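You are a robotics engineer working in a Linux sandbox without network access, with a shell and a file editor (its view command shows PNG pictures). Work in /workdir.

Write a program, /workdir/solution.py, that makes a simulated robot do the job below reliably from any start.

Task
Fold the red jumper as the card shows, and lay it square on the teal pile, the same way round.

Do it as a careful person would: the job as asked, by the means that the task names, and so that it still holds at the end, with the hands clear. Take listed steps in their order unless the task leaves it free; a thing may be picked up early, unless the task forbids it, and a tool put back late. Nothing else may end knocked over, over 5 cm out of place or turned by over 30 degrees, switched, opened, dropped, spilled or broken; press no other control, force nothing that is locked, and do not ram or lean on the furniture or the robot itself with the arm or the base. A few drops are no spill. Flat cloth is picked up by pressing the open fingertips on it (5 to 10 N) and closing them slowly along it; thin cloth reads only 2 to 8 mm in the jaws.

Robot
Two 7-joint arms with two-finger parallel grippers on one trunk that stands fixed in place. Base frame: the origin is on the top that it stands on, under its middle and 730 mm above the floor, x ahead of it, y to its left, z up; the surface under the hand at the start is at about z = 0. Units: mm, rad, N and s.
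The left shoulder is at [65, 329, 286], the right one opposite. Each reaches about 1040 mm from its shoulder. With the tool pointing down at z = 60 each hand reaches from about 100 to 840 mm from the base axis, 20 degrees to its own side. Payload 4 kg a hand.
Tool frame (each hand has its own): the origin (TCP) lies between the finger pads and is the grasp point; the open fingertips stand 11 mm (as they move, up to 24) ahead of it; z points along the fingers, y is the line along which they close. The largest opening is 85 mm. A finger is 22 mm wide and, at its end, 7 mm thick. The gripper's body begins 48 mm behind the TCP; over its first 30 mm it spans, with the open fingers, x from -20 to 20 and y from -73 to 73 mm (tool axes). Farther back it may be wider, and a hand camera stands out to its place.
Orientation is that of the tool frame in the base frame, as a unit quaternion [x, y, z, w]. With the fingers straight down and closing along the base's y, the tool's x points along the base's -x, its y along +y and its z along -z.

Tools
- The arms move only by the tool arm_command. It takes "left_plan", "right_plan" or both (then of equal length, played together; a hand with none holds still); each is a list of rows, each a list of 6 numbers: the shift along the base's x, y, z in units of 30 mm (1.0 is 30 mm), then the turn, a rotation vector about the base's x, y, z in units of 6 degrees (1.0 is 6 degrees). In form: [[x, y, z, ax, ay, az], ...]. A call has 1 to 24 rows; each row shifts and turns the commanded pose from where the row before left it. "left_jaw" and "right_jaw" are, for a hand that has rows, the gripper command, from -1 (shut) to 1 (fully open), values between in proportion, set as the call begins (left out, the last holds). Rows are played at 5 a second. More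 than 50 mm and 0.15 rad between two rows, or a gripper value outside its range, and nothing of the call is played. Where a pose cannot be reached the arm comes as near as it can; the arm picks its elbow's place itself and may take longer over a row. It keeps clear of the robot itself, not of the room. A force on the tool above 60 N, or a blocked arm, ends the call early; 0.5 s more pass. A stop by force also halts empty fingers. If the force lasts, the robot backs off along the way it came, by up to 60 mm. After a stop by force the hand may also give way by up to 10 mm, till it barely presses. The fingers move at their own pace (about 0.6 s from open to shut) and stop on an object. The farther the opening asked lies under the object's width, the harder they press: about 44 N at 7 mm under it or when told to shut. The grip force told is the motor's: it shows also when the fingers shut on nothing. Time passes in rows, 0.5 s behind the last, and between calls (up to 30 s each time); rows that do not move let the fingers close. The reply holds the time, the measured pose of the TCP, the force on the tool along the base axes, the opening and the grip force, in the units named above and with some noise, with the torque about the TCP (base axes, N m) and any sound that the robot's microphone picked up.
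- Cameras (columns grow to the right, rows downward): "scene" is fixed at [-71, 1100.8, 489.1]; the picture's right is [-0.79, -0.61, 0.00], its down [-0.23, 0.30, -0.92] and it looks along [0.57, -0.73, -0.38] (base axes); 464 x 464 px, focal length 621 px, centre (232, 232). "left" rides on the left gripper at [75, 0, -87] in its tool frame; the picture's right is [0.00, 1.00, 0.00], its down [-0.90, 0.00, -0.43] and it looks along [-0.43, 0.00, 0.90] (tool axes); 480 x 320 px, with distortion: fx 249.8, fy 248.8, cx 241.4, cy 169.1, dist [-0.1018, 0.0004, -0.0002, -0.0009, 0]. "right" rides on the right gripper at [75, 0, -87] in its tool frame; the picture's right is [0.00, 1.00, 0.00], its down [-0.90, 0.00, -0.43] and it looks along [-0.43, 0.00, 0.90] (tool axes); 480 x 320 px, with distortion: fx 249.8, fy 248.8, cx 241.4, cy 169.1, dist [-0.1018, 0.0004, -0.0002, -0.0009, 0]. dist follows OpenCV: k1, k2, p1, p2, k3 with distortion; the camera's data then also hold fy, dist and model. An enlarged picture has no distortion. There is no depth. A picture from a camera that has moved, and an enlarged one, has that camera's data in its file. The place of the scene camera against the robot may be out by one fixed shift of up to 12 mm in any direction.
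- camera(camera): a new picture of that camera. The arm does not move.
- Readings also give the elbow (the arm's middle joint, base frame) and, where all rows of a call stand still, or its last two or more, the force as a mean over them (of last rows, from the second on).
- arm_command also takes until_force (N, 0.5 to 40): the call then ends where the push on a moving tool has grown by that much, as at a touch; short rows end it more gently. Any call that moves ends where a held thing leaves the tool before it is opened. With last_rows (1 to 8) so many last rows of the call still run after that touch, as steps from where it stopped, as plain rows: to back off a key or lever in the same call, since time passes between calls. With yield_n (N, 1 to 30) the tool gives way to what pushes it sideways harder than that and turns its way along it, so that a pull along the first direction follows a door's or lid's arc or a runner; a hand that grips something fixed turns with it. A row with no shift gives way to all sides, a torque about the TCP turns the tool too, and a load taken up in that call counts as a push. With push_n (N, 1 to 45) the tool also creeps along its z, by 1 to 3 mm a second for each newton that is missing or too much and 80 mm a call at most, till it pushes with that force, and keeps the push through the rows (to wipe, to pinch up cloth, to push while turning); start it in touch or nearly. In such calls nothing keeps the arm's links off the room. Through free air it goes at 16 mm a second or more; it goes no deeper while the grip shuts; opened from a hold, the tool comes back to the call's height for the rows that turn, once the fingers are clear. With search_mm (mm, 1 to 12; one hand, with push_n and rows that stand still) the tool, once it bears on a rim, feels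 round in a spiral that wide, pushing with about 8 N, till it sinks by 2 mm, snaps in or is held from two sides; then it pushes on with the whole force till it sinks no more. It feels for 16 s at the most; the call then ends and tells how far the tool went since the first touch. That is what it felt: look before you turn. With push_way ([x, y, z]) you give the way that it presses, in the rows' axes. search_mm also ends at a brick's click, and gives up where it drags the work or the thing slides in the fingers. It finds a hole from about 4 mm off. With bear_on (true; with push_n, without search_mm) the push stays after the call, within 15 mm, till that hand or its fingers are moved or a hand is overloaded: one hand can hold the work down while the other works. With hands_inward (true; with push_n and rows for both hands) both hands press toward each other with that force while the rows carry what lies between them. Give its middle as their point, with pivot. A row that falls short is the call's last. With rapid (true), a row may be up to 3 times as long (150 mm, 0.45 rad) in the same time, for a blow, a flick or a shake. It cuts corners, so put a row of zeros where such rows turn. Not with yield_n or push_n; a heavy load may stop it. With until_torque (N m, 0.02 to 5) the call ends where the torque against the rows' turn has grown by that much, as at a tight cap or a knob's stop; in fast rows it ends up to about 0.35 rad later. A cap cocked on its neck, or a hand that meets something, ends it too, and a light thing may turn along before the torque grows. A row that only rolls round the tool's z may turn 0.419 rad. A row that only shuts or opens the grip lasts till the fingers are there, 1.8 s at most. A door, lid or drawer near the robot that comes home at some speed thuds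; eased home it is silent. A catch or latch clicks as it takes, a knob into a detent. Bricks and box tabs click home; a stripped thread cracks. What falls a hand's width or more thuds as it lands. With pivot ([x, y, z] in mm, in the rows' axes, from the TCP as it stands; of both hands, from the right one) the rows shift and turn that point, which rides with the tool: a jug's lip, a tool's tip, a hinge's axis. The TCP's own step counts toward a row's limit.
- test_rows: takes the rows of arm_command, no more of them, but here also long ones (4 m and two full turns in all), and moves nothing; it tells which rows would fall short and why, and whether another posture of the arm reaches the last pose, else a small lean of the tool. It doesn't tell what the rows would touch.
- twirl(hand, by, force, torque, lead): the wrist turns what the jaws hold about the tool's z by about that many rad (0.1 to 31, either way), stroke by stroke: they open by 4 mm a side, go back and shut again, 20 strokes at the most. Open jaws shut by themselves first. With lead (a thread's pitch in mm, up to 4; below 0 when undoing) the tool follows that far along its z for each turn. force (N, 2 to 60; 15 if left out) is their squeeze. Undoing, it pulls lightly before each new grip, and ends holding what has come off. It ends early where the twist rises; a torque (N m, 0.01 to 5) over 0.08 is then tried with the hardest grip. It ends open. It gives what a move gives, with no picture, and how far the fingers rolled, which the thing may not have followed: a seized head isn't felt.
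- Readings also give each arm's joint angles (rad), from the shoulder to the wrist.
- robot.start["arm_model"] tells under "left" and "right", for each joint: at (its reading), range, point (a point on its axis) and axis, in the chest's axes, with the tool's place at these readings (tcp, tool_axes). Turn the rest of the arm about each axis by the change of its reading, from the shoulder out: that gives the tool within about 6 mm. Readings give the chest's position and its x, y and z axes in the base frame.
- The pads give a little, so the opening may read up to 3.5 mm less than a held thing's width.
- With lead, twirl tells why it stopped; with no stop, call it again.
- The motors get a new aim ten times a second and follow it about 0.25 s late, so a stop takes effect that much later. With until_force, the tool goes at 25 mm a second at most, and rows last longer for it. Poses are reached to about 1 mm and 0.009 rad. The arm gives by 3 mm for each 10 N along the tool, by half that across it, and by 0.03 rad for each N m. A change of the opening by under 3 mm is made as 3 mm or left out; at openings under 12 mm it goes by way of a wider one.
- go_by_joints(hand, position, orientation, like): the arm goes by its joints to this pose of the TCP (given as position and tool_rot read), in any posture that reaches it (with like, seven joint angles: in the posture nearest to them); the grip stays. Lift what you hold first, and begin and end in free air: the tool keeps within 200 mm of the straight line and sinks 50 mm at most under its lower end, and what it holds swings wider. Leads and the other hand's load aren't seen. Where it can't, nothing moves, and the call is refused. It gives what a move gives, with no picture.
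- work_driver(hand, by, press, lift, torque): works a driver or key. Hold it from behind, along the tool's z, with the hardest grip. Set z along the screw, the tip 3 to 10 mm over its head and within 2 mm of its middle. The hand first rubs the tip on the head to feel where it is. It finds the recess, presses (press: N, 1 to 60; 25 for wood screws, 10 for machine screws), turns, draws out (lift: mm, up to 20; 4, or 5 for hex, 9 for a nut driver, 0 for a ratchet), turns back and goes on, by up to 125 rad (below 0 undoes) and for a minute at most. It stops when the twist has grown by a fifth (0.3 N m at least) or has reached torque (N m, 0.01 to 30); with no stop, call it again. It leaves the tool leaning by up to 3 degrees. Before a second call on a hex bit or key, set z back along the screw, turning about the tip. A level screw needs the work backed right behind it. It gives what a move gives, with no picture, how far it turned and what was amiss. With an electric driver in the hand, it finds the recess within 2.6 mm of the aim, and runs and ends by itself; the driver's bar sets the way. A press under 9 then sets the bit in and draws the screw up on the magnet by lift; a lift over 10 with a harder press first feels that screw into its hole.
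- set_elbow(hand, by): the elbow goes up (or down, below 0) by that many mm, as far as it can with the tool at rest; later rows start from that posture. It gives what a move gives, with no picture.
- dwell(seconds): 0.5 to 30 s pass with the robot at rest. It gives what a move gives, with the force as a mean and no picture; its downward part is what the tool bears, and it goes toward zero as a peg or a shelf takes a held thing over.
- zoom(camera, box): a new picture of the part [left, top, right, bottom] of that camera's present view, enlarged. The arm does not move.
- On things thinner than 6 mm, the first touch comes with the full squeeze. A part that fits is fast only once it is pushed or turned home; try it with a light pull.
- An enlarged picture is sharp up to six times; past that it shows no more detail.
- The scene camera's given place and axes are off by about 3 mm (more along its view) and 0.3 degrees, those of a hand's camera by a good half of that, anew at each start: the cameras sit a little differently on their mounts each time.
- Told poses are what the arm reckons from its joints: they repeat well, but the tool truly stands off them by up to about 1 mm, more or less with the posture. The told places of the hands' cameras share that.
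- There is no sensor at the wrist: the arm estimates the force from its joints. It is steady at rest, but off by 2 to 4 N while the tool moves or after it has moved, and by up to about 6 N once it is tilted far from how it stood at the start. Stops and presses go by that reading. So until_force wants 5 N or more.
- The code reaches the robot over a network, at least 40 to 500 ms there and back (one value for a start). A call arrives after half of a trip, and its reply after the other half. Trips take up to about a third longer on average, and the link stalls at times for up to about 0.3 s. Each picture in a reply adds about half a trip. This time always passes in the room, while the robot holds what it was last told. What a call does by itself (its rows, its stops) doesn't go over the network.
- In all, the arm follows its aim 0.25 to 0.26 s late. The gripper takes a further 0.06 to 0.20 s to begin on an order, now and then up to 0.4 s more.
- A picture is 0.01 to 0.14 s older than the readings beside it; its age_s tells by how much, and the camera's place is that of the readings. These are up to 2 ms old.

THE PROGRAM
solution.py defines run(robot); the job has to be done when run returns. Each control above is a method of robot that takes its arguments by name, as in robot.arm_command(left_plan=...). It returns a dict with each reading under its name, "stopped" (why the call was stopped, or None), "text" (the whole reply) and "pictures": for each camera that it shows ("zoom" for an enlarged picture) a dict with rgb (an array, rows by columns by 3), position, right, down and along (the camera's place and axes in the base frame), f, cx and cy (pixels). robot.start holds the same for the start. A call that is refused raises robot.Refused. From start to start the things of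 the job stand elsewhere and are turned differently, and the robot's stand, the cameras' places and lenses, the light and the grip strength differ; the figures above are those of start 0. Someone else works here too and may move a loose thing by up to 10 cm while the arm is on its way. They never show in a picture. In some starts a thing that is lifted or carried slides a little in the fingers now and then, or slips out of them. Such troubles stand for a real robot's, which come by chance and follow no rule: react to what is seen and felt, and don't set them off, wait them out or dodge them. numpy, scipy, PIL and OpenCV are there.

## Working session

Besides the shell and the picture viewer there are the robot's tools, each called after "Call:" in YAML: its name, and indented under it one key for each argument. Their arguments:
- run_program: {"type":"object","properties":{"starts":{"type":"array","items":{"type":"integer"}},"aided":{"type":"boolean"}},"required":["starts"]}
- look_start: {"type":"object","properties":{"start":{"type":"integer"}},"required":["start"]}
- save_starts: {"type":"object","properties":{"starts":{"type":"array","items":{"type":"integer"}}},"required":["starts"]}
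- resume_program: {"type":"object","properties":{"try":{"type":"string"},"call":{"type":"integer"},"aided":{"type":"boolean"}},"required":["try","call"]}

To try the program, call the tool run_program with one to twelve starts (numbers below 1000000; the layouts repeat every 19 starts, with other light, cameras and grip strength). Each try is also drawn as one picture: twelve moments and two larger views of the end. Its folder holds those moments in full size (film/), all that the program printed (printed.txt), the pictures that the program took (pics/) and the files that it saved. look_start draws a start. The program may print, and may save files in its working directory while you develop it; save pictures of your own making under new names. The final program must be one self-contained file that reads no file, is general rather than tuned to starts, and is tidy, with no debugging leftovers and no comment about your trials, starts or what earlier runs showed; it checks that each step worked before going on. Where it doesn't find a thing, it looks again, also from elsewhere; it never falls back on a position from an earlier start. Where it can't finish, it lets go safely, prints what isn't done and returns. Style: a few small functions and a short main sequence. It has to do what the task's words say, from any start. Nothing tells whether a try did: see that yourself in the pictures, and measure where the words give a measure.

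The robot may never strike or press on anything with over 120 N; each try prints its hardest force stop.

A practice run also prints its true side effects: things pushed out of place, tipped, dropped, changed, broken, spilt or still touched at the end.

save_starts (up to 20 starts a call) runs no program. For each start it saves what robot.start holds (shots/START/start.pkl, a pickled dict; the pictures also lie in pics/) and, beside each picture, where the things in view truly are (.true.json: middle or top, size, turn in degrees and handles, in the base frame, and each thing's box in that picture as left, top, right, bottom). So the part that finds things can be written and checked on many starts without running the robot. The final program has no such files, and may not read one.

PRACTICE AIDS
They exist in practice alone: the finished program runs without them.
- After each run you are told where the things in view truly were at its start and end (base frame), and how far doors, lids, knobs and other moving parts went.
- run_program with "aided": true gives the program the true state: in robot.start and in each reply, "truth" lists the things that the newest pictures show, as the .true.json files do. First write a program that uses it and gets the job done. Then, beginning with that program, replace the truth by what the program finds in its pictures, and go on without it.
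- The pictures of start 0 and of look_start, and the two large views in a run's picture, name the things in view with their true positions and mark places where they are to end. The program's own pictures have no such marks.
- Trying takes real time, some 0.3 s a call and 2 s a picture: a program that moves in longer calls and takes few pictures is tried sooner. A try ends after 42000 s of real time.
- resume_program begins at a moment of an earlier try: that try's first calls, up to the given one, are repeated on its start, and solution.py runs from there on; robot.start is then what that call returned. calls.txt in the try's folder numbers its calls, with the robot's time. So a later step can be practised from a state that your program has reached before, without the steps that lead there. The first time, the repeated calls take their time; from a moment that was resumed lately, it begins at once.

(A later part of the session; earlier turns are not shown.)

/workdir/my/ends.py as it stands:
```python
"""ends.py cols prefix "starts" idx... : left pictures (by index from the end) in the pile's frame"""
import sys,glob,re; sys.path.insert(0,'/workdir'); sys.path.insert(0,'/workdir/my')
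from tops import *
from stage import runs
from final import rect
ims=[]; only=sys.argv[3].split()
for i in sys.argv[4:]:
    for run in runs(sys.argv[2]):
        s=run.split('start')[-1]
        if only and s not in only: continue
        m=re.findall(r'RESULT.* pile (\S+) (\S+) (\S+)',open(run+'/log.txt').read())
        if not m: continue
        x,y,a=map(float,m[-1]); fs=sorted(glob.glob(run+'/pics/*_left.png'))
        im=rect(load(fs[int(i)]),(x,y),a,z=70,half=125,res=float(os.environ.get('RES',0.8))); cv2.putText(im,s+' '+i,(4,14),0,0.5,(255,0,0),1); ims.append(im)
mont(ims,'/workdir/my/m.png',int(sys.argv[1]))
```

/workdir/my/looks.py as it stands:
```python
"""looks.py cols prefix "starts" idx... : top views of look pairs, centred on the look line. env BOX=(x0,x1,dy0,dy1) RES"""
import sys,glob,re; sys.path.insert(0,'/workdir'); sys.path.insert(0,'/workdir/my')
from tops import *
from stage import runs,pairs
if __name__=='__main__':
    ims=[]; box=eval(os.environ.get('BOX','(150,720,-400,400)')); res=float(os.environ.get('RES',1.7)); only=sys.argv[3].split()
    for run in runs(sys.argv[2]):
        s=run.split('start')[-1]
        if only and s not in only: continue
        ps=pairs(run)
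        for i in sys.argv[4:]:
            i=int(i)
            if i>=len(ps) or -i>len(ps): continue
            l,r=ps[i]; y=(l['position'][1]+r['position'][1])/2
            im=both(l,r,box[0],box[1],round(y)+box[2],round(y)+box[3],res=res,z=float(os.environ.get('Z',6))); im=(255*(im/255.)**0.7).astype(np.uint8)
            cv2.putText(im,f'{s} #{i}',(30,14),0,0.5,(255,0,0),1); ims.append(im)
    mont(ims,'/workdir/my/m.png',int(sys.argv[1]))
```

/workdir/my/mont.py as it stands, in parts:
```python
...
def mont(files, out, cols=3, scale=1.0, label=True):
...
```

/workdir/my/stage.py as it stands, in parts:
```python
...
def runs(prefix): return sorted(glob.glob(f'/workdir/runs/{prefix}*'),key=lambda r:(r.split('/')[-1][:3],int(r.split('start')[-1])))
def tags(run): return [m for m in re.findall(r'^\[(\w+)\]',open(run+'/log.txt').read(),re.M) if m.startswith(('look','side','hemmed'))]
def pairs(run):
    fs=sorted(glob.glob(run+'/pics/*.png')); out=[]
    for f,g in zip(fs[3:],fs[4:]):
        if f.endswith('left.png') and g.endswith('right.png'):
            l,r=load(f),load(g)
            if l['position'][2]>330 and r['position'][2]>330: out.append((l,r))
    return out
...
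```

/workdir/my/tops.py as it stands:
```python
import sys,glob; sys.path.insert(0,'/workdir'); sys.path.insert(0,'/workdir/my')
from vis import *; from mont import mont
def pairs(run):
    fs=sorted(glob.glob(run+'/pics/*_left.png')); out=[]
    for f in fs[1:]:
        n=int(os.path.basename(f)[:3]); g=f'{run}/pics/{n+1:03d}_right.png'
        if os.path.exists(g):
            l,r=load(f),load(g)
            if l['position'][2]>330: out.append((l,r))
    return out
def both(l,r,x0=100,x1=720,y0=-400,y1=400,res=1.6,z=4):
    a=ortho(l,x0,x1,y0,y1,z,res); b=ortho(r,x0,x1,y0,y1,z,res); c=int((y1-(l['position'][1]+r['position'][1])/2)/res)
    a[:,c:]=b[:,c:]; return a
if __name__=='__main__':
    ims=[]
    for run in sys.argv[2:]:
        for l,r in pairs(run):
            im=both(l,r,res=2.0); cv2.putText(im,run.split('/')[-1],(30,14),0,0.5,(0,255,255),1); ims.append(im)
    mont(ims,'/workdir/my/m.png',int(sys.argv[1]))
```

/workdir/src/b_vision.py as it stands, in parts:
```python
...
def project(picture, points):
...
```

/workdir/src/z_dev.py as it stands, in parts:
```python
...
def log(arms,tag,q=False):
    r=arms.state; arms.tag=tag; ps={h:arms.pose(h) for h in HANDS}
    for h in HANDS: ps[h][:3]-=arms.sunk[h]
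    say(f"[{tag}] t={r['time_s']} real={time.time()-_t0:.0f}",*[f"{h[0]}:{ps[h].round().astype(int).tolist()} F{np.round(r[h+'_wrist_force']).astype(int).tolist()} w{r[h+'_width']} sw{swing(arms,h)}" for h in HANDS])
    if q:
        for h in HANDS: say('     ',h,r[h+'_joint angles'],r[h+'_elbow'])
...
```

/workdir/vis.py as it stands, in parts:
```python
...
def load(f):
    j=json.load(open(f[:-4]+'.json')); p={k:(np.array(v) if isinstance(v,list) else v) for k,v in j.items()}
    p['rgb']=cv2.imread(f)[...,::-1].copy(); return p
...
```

View /workdir/my/m.png

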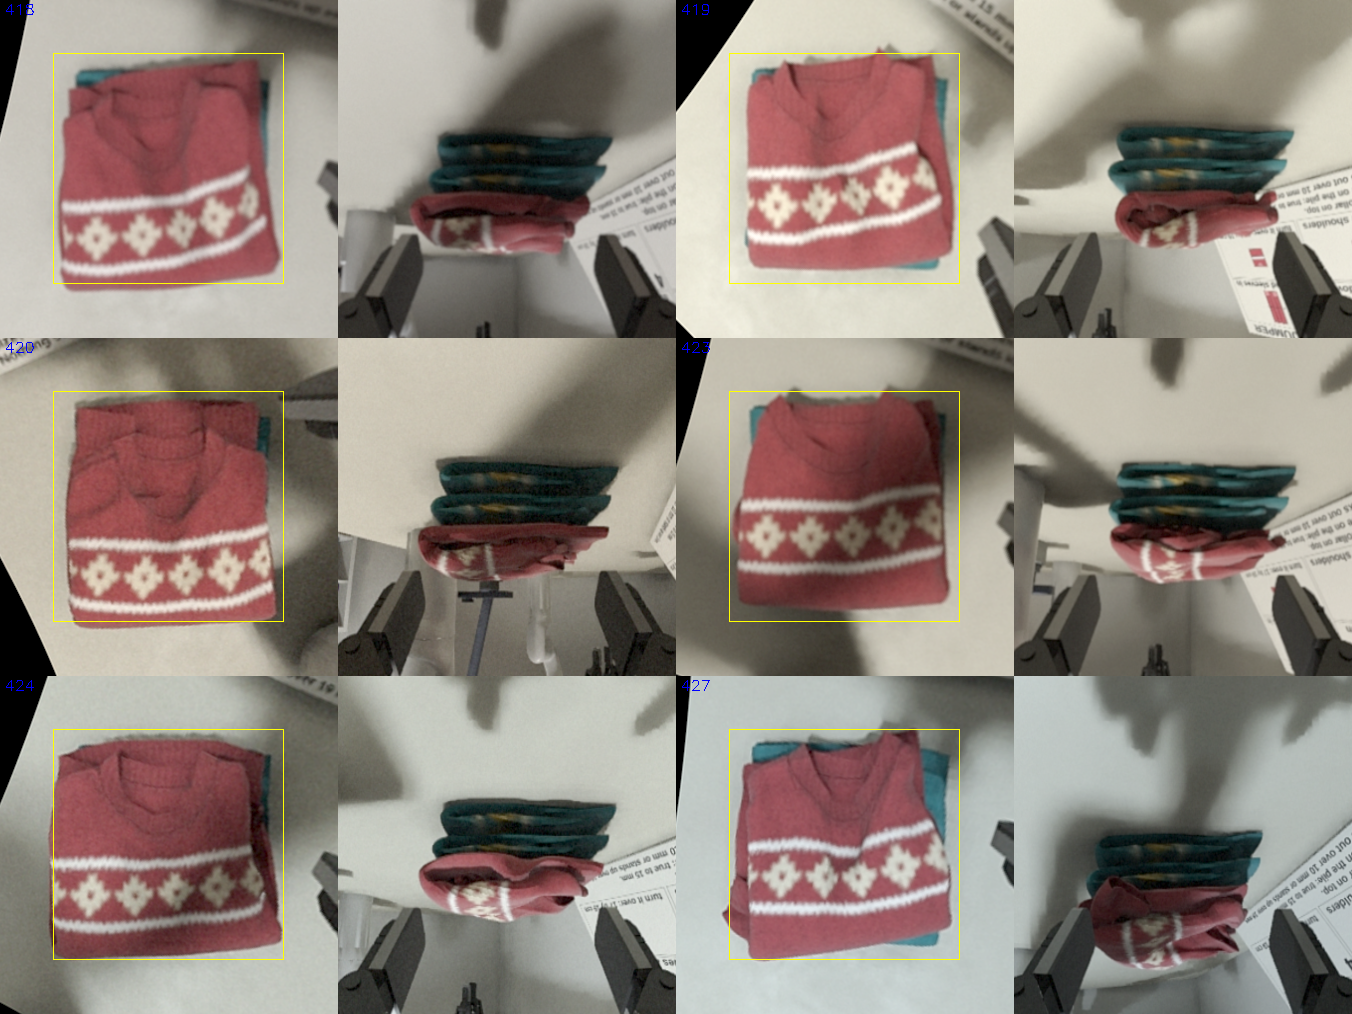

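```bash
cd /workdir && python3 my/final.py 2 024 "429 430 432 434 435 436"; cp my/m.png my/m1.png; BOX="(170,510,-150,150)" RES=0.95 Z=22 python3 my/looks.py 4 024 "" -1
```

```text
(no output)
```

View /workdir/my/m1.png

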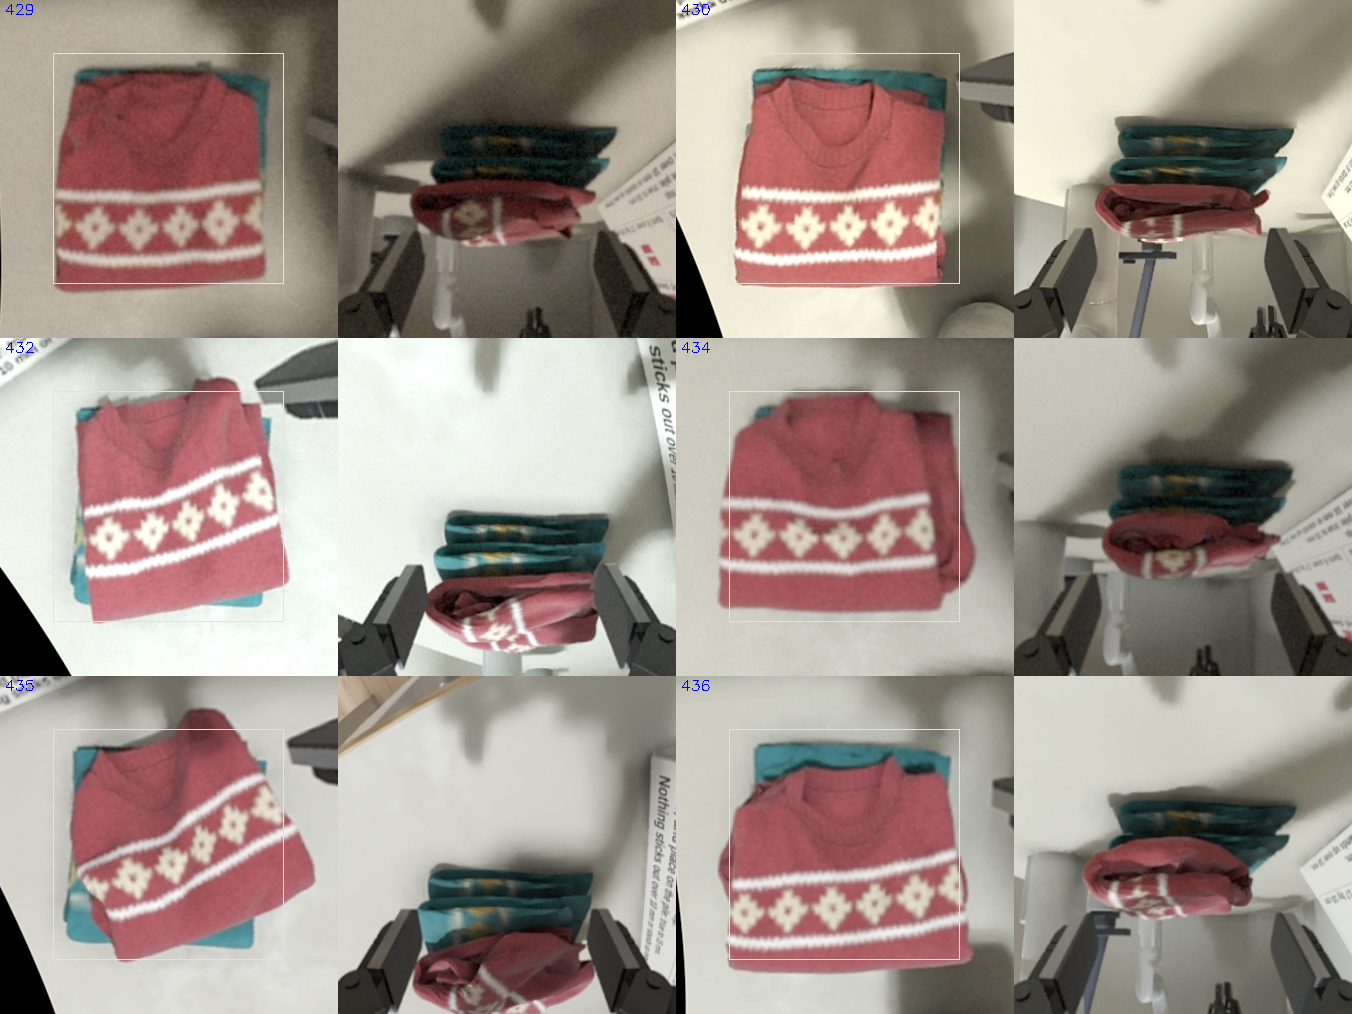

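View /workdir/my/m.png

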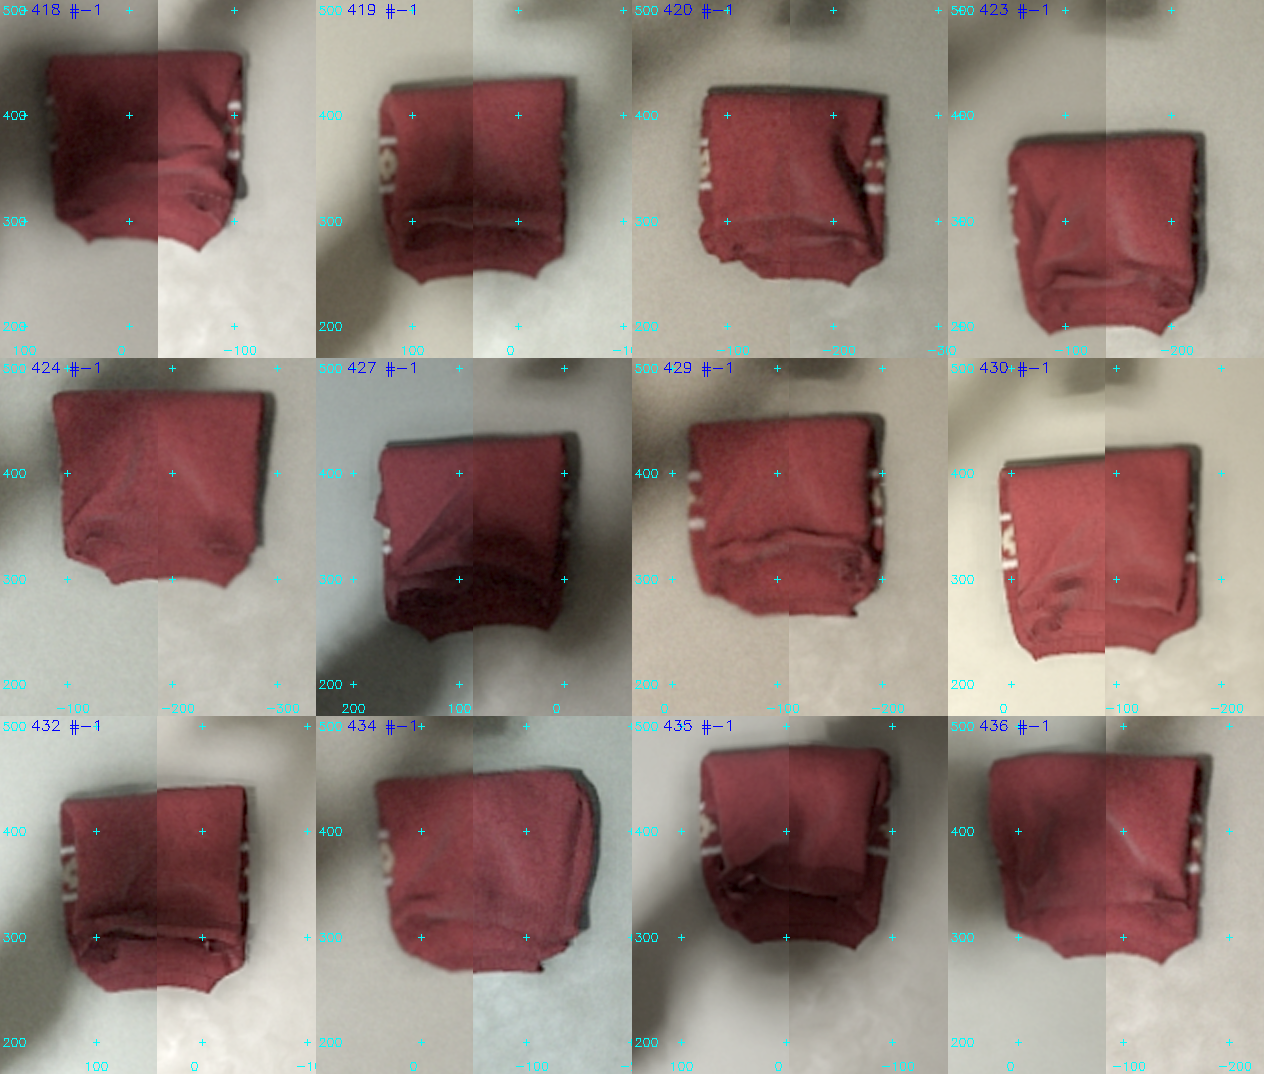

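```bash
cd /workdir && RES=0.75 python3 my/ends.py 4 024 "" -4
```

```text
(no output)
```

View /workdir/my/m.png

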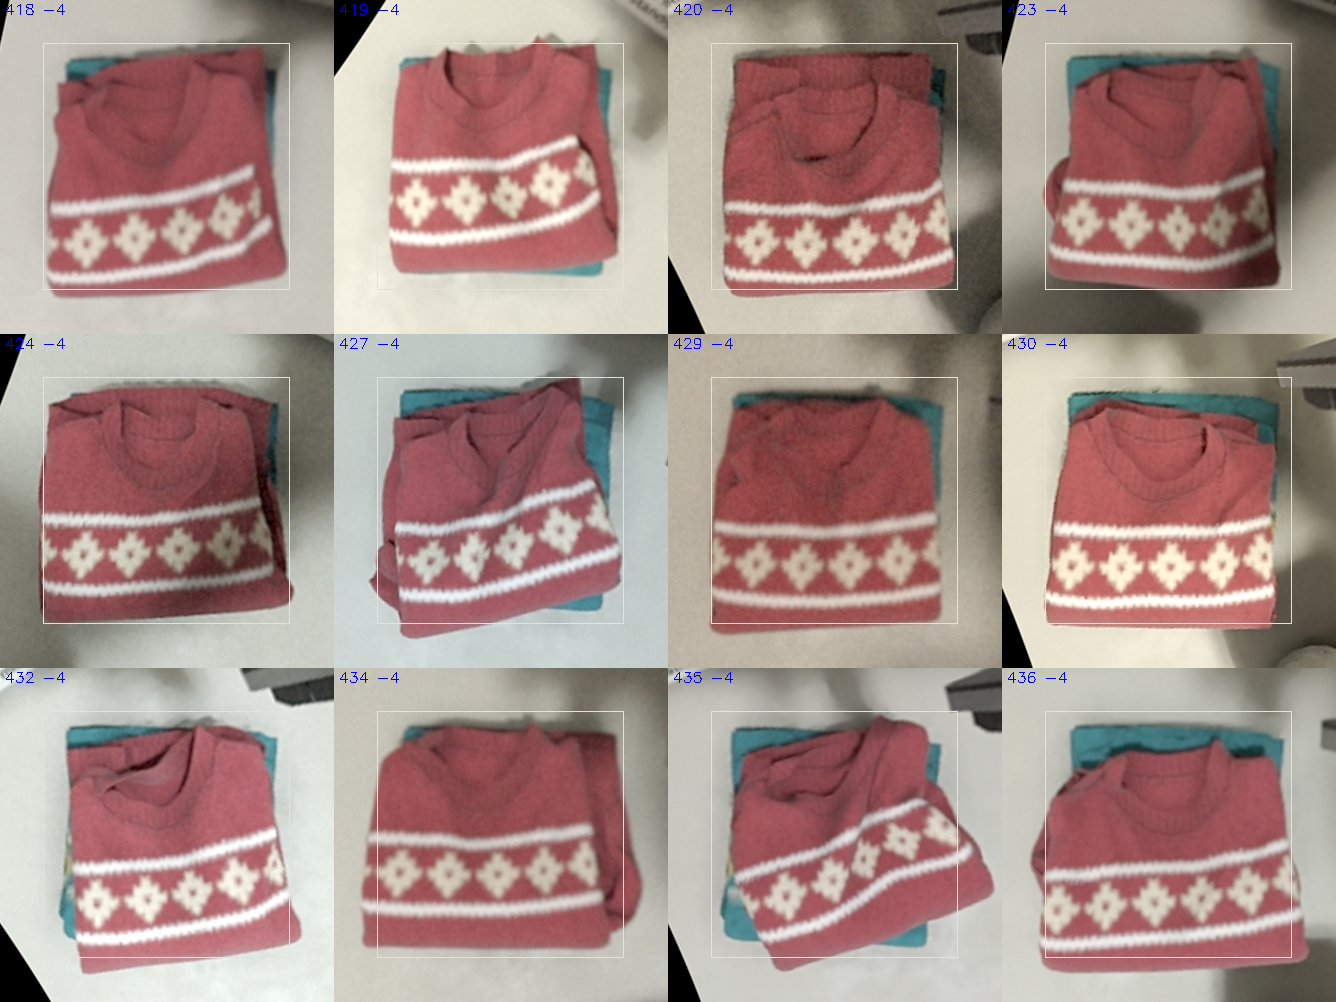

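```bash
cd /workdir && cat > my/scenes.py <<'E'
"""scenes.py cols prefix "starts" idx... : scene pictures (index from the end) cropped round the pile"""
import sys,glob,re; sys.path.insert(0,'/workdir'); sys.path.insert(0,'/workdir/my')
from tops import *
from stage import runs
ims=[]; only=sys.argv[3].split()
for run in runs(sys.argv[2]):
    s=run.split('start')[-1]
    if only and s not in only: continue
    m=re.findall(r'RESULT.* pile (\S+) (\S+) (\S+)',open(run+'/log.txt').read())
    if not m: continue
    x,y,a=map(float,m[-1]); fs=sorted(glob.glob(run+'/pics/*_scene.png'))
    for i in sys.argv[4:]:
        p=load(fs[int(i)]); c=project(p,np.array([[x-20,y,130.]]))[0]; d=np.linalg.norm(np.array([x,y,100])-p['position']); h=170*p['f']/d
        M=np.array([[165/h,0,165-c[0]*165/h],[0,165/h,165-c[1]*165/h]])
        im=cv2.warpAffine(p['rgb'][...,::-1].copy(),M,(330,330),flags=cv2.INTER_CUBIC); im=(255*(im/255.)**0.65).astype(np.uint8)
        cv2.putText(im,s+' '+i,(4,14),0,0.5,(255,0,0),1); ims.append(im)
mont(ims,'/workdir/my/m.png',int(sys.argv[1]))
E
python3 my/scenes.py 4 024 "418 419 427 432 435 430" -3 -2; grep -h "^\[over" runs/024_start{418,419,427,432,435,430}/log.txt
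```

```text
[over] t=261.0 real=3286 l:[177, 651, 222, 106, 3, -11] F[0, 1, -1] w5.2 sw-6 r:[213, 528, 227, 105, -4, 35] F[0, 0, 0] w6.4 sw32
[over] t=266.3 real=3510 l:[217, 647, 220, 127, 7, -10] F[-1, 0, 1] w6.4 sw-10 r:[293, 545, 227, 124, 4, 40] F[0, 1, -4] w7.2 sw34
[over] t=303.9 real=3749 l:[221, 729, 235, 100, 2, -12] F[1, -1, -1] w3.1 sw-6 r:[243, 604, 243, 99, 2, 50] F[1, 0, 1] w4.8 sw36
[over] t=282.4 real=3544 l:[234, 750, 221, 58, -6, -10] F[1, 0, 2] w5.6 sw-10 r:[168, 641, 230, 62, -13, 58] F[0, 0, -1] w7.3 sw40
[over] t=305.2 real=3950 l:[267, 775, 229, 67, -5, -11] F[-2, -2, 1] w3.5 sw10 r:[216, 659, 239, 69, -3, 62] F[0, 0, 0] w4.3 sw34
[over] t=273.6 real=3357 l:[204, 489, 218, 69, -4, -11] F[-1, 0, -1] w7.3 sw0 r:[157, 370, 221, 70, -17, 9] F[1, 1, 3] w6.3 sw34
```

View /workdir/my/m.png

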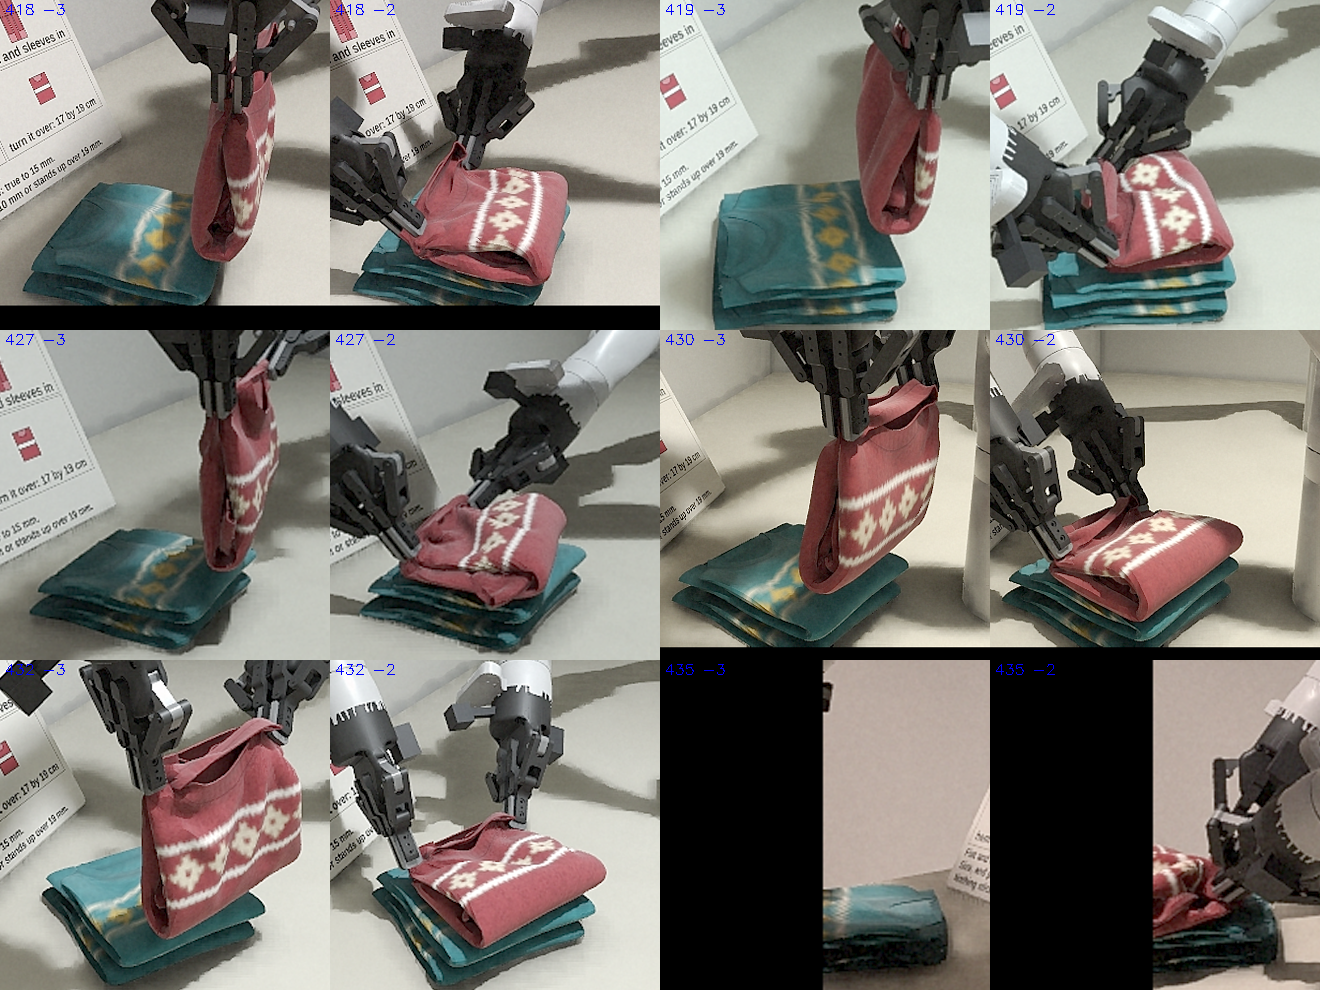

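```bash
cd /workdir && BOX="(180,680,-140,140)" RES=1.25 Z=12 python3 my/looks.py 6 024 "" -2; grep -E "fault|frame" runs/024_start434/log.txt
```

```text
    lay_out fault -42 220:107/-139 280:121/-155 340:220/-219 ends 182 456
    turn_hem_out fault -43 280:34/-99 340:199/-209 ends 264 626
    frame [265.8 -49.9] 1.7831336162736648 30:99/-112 55:166/-160 100:250/-235 160:362/-298 220:148/-142 280:133/-131 340:124/-121 ends -1 357
    fold_side left fault -24 30:66/-112 55:85/-160 100:307/-236 160:84/-299 220:84/-142 280:82/-132 340:74/-122 ends -3 358
    lay_sleeve left fault -42 30:65/-113 55:73/-161 100:56/-236 160:83/-299 220:84/-142 280:82/-132 340:74/-122 ends -3 358
    fold_side right fault 9 30:65/-86 55:71/-89 100:55/-251 160:82/-266 220:84/-105 280:82/-109 340:74/-107 ends -2 359
    fold_side right fault -12 30:65/-86 55:72/-88 100:55/-229 160:83/-94 220:86/-100 280:82/-99 340:76/-85 ends -1 360
    lay_sleeve right fault -27 30:65/-86 55:71/-88 100:55/-89 160:82/-93 220:86/-99 280:82/-99 340:76/-87 ends 0 361
    fold_hem fault -33 30:65/-91 55:73/-101 100:71/-112 160:82/-114 ends 0 193
```

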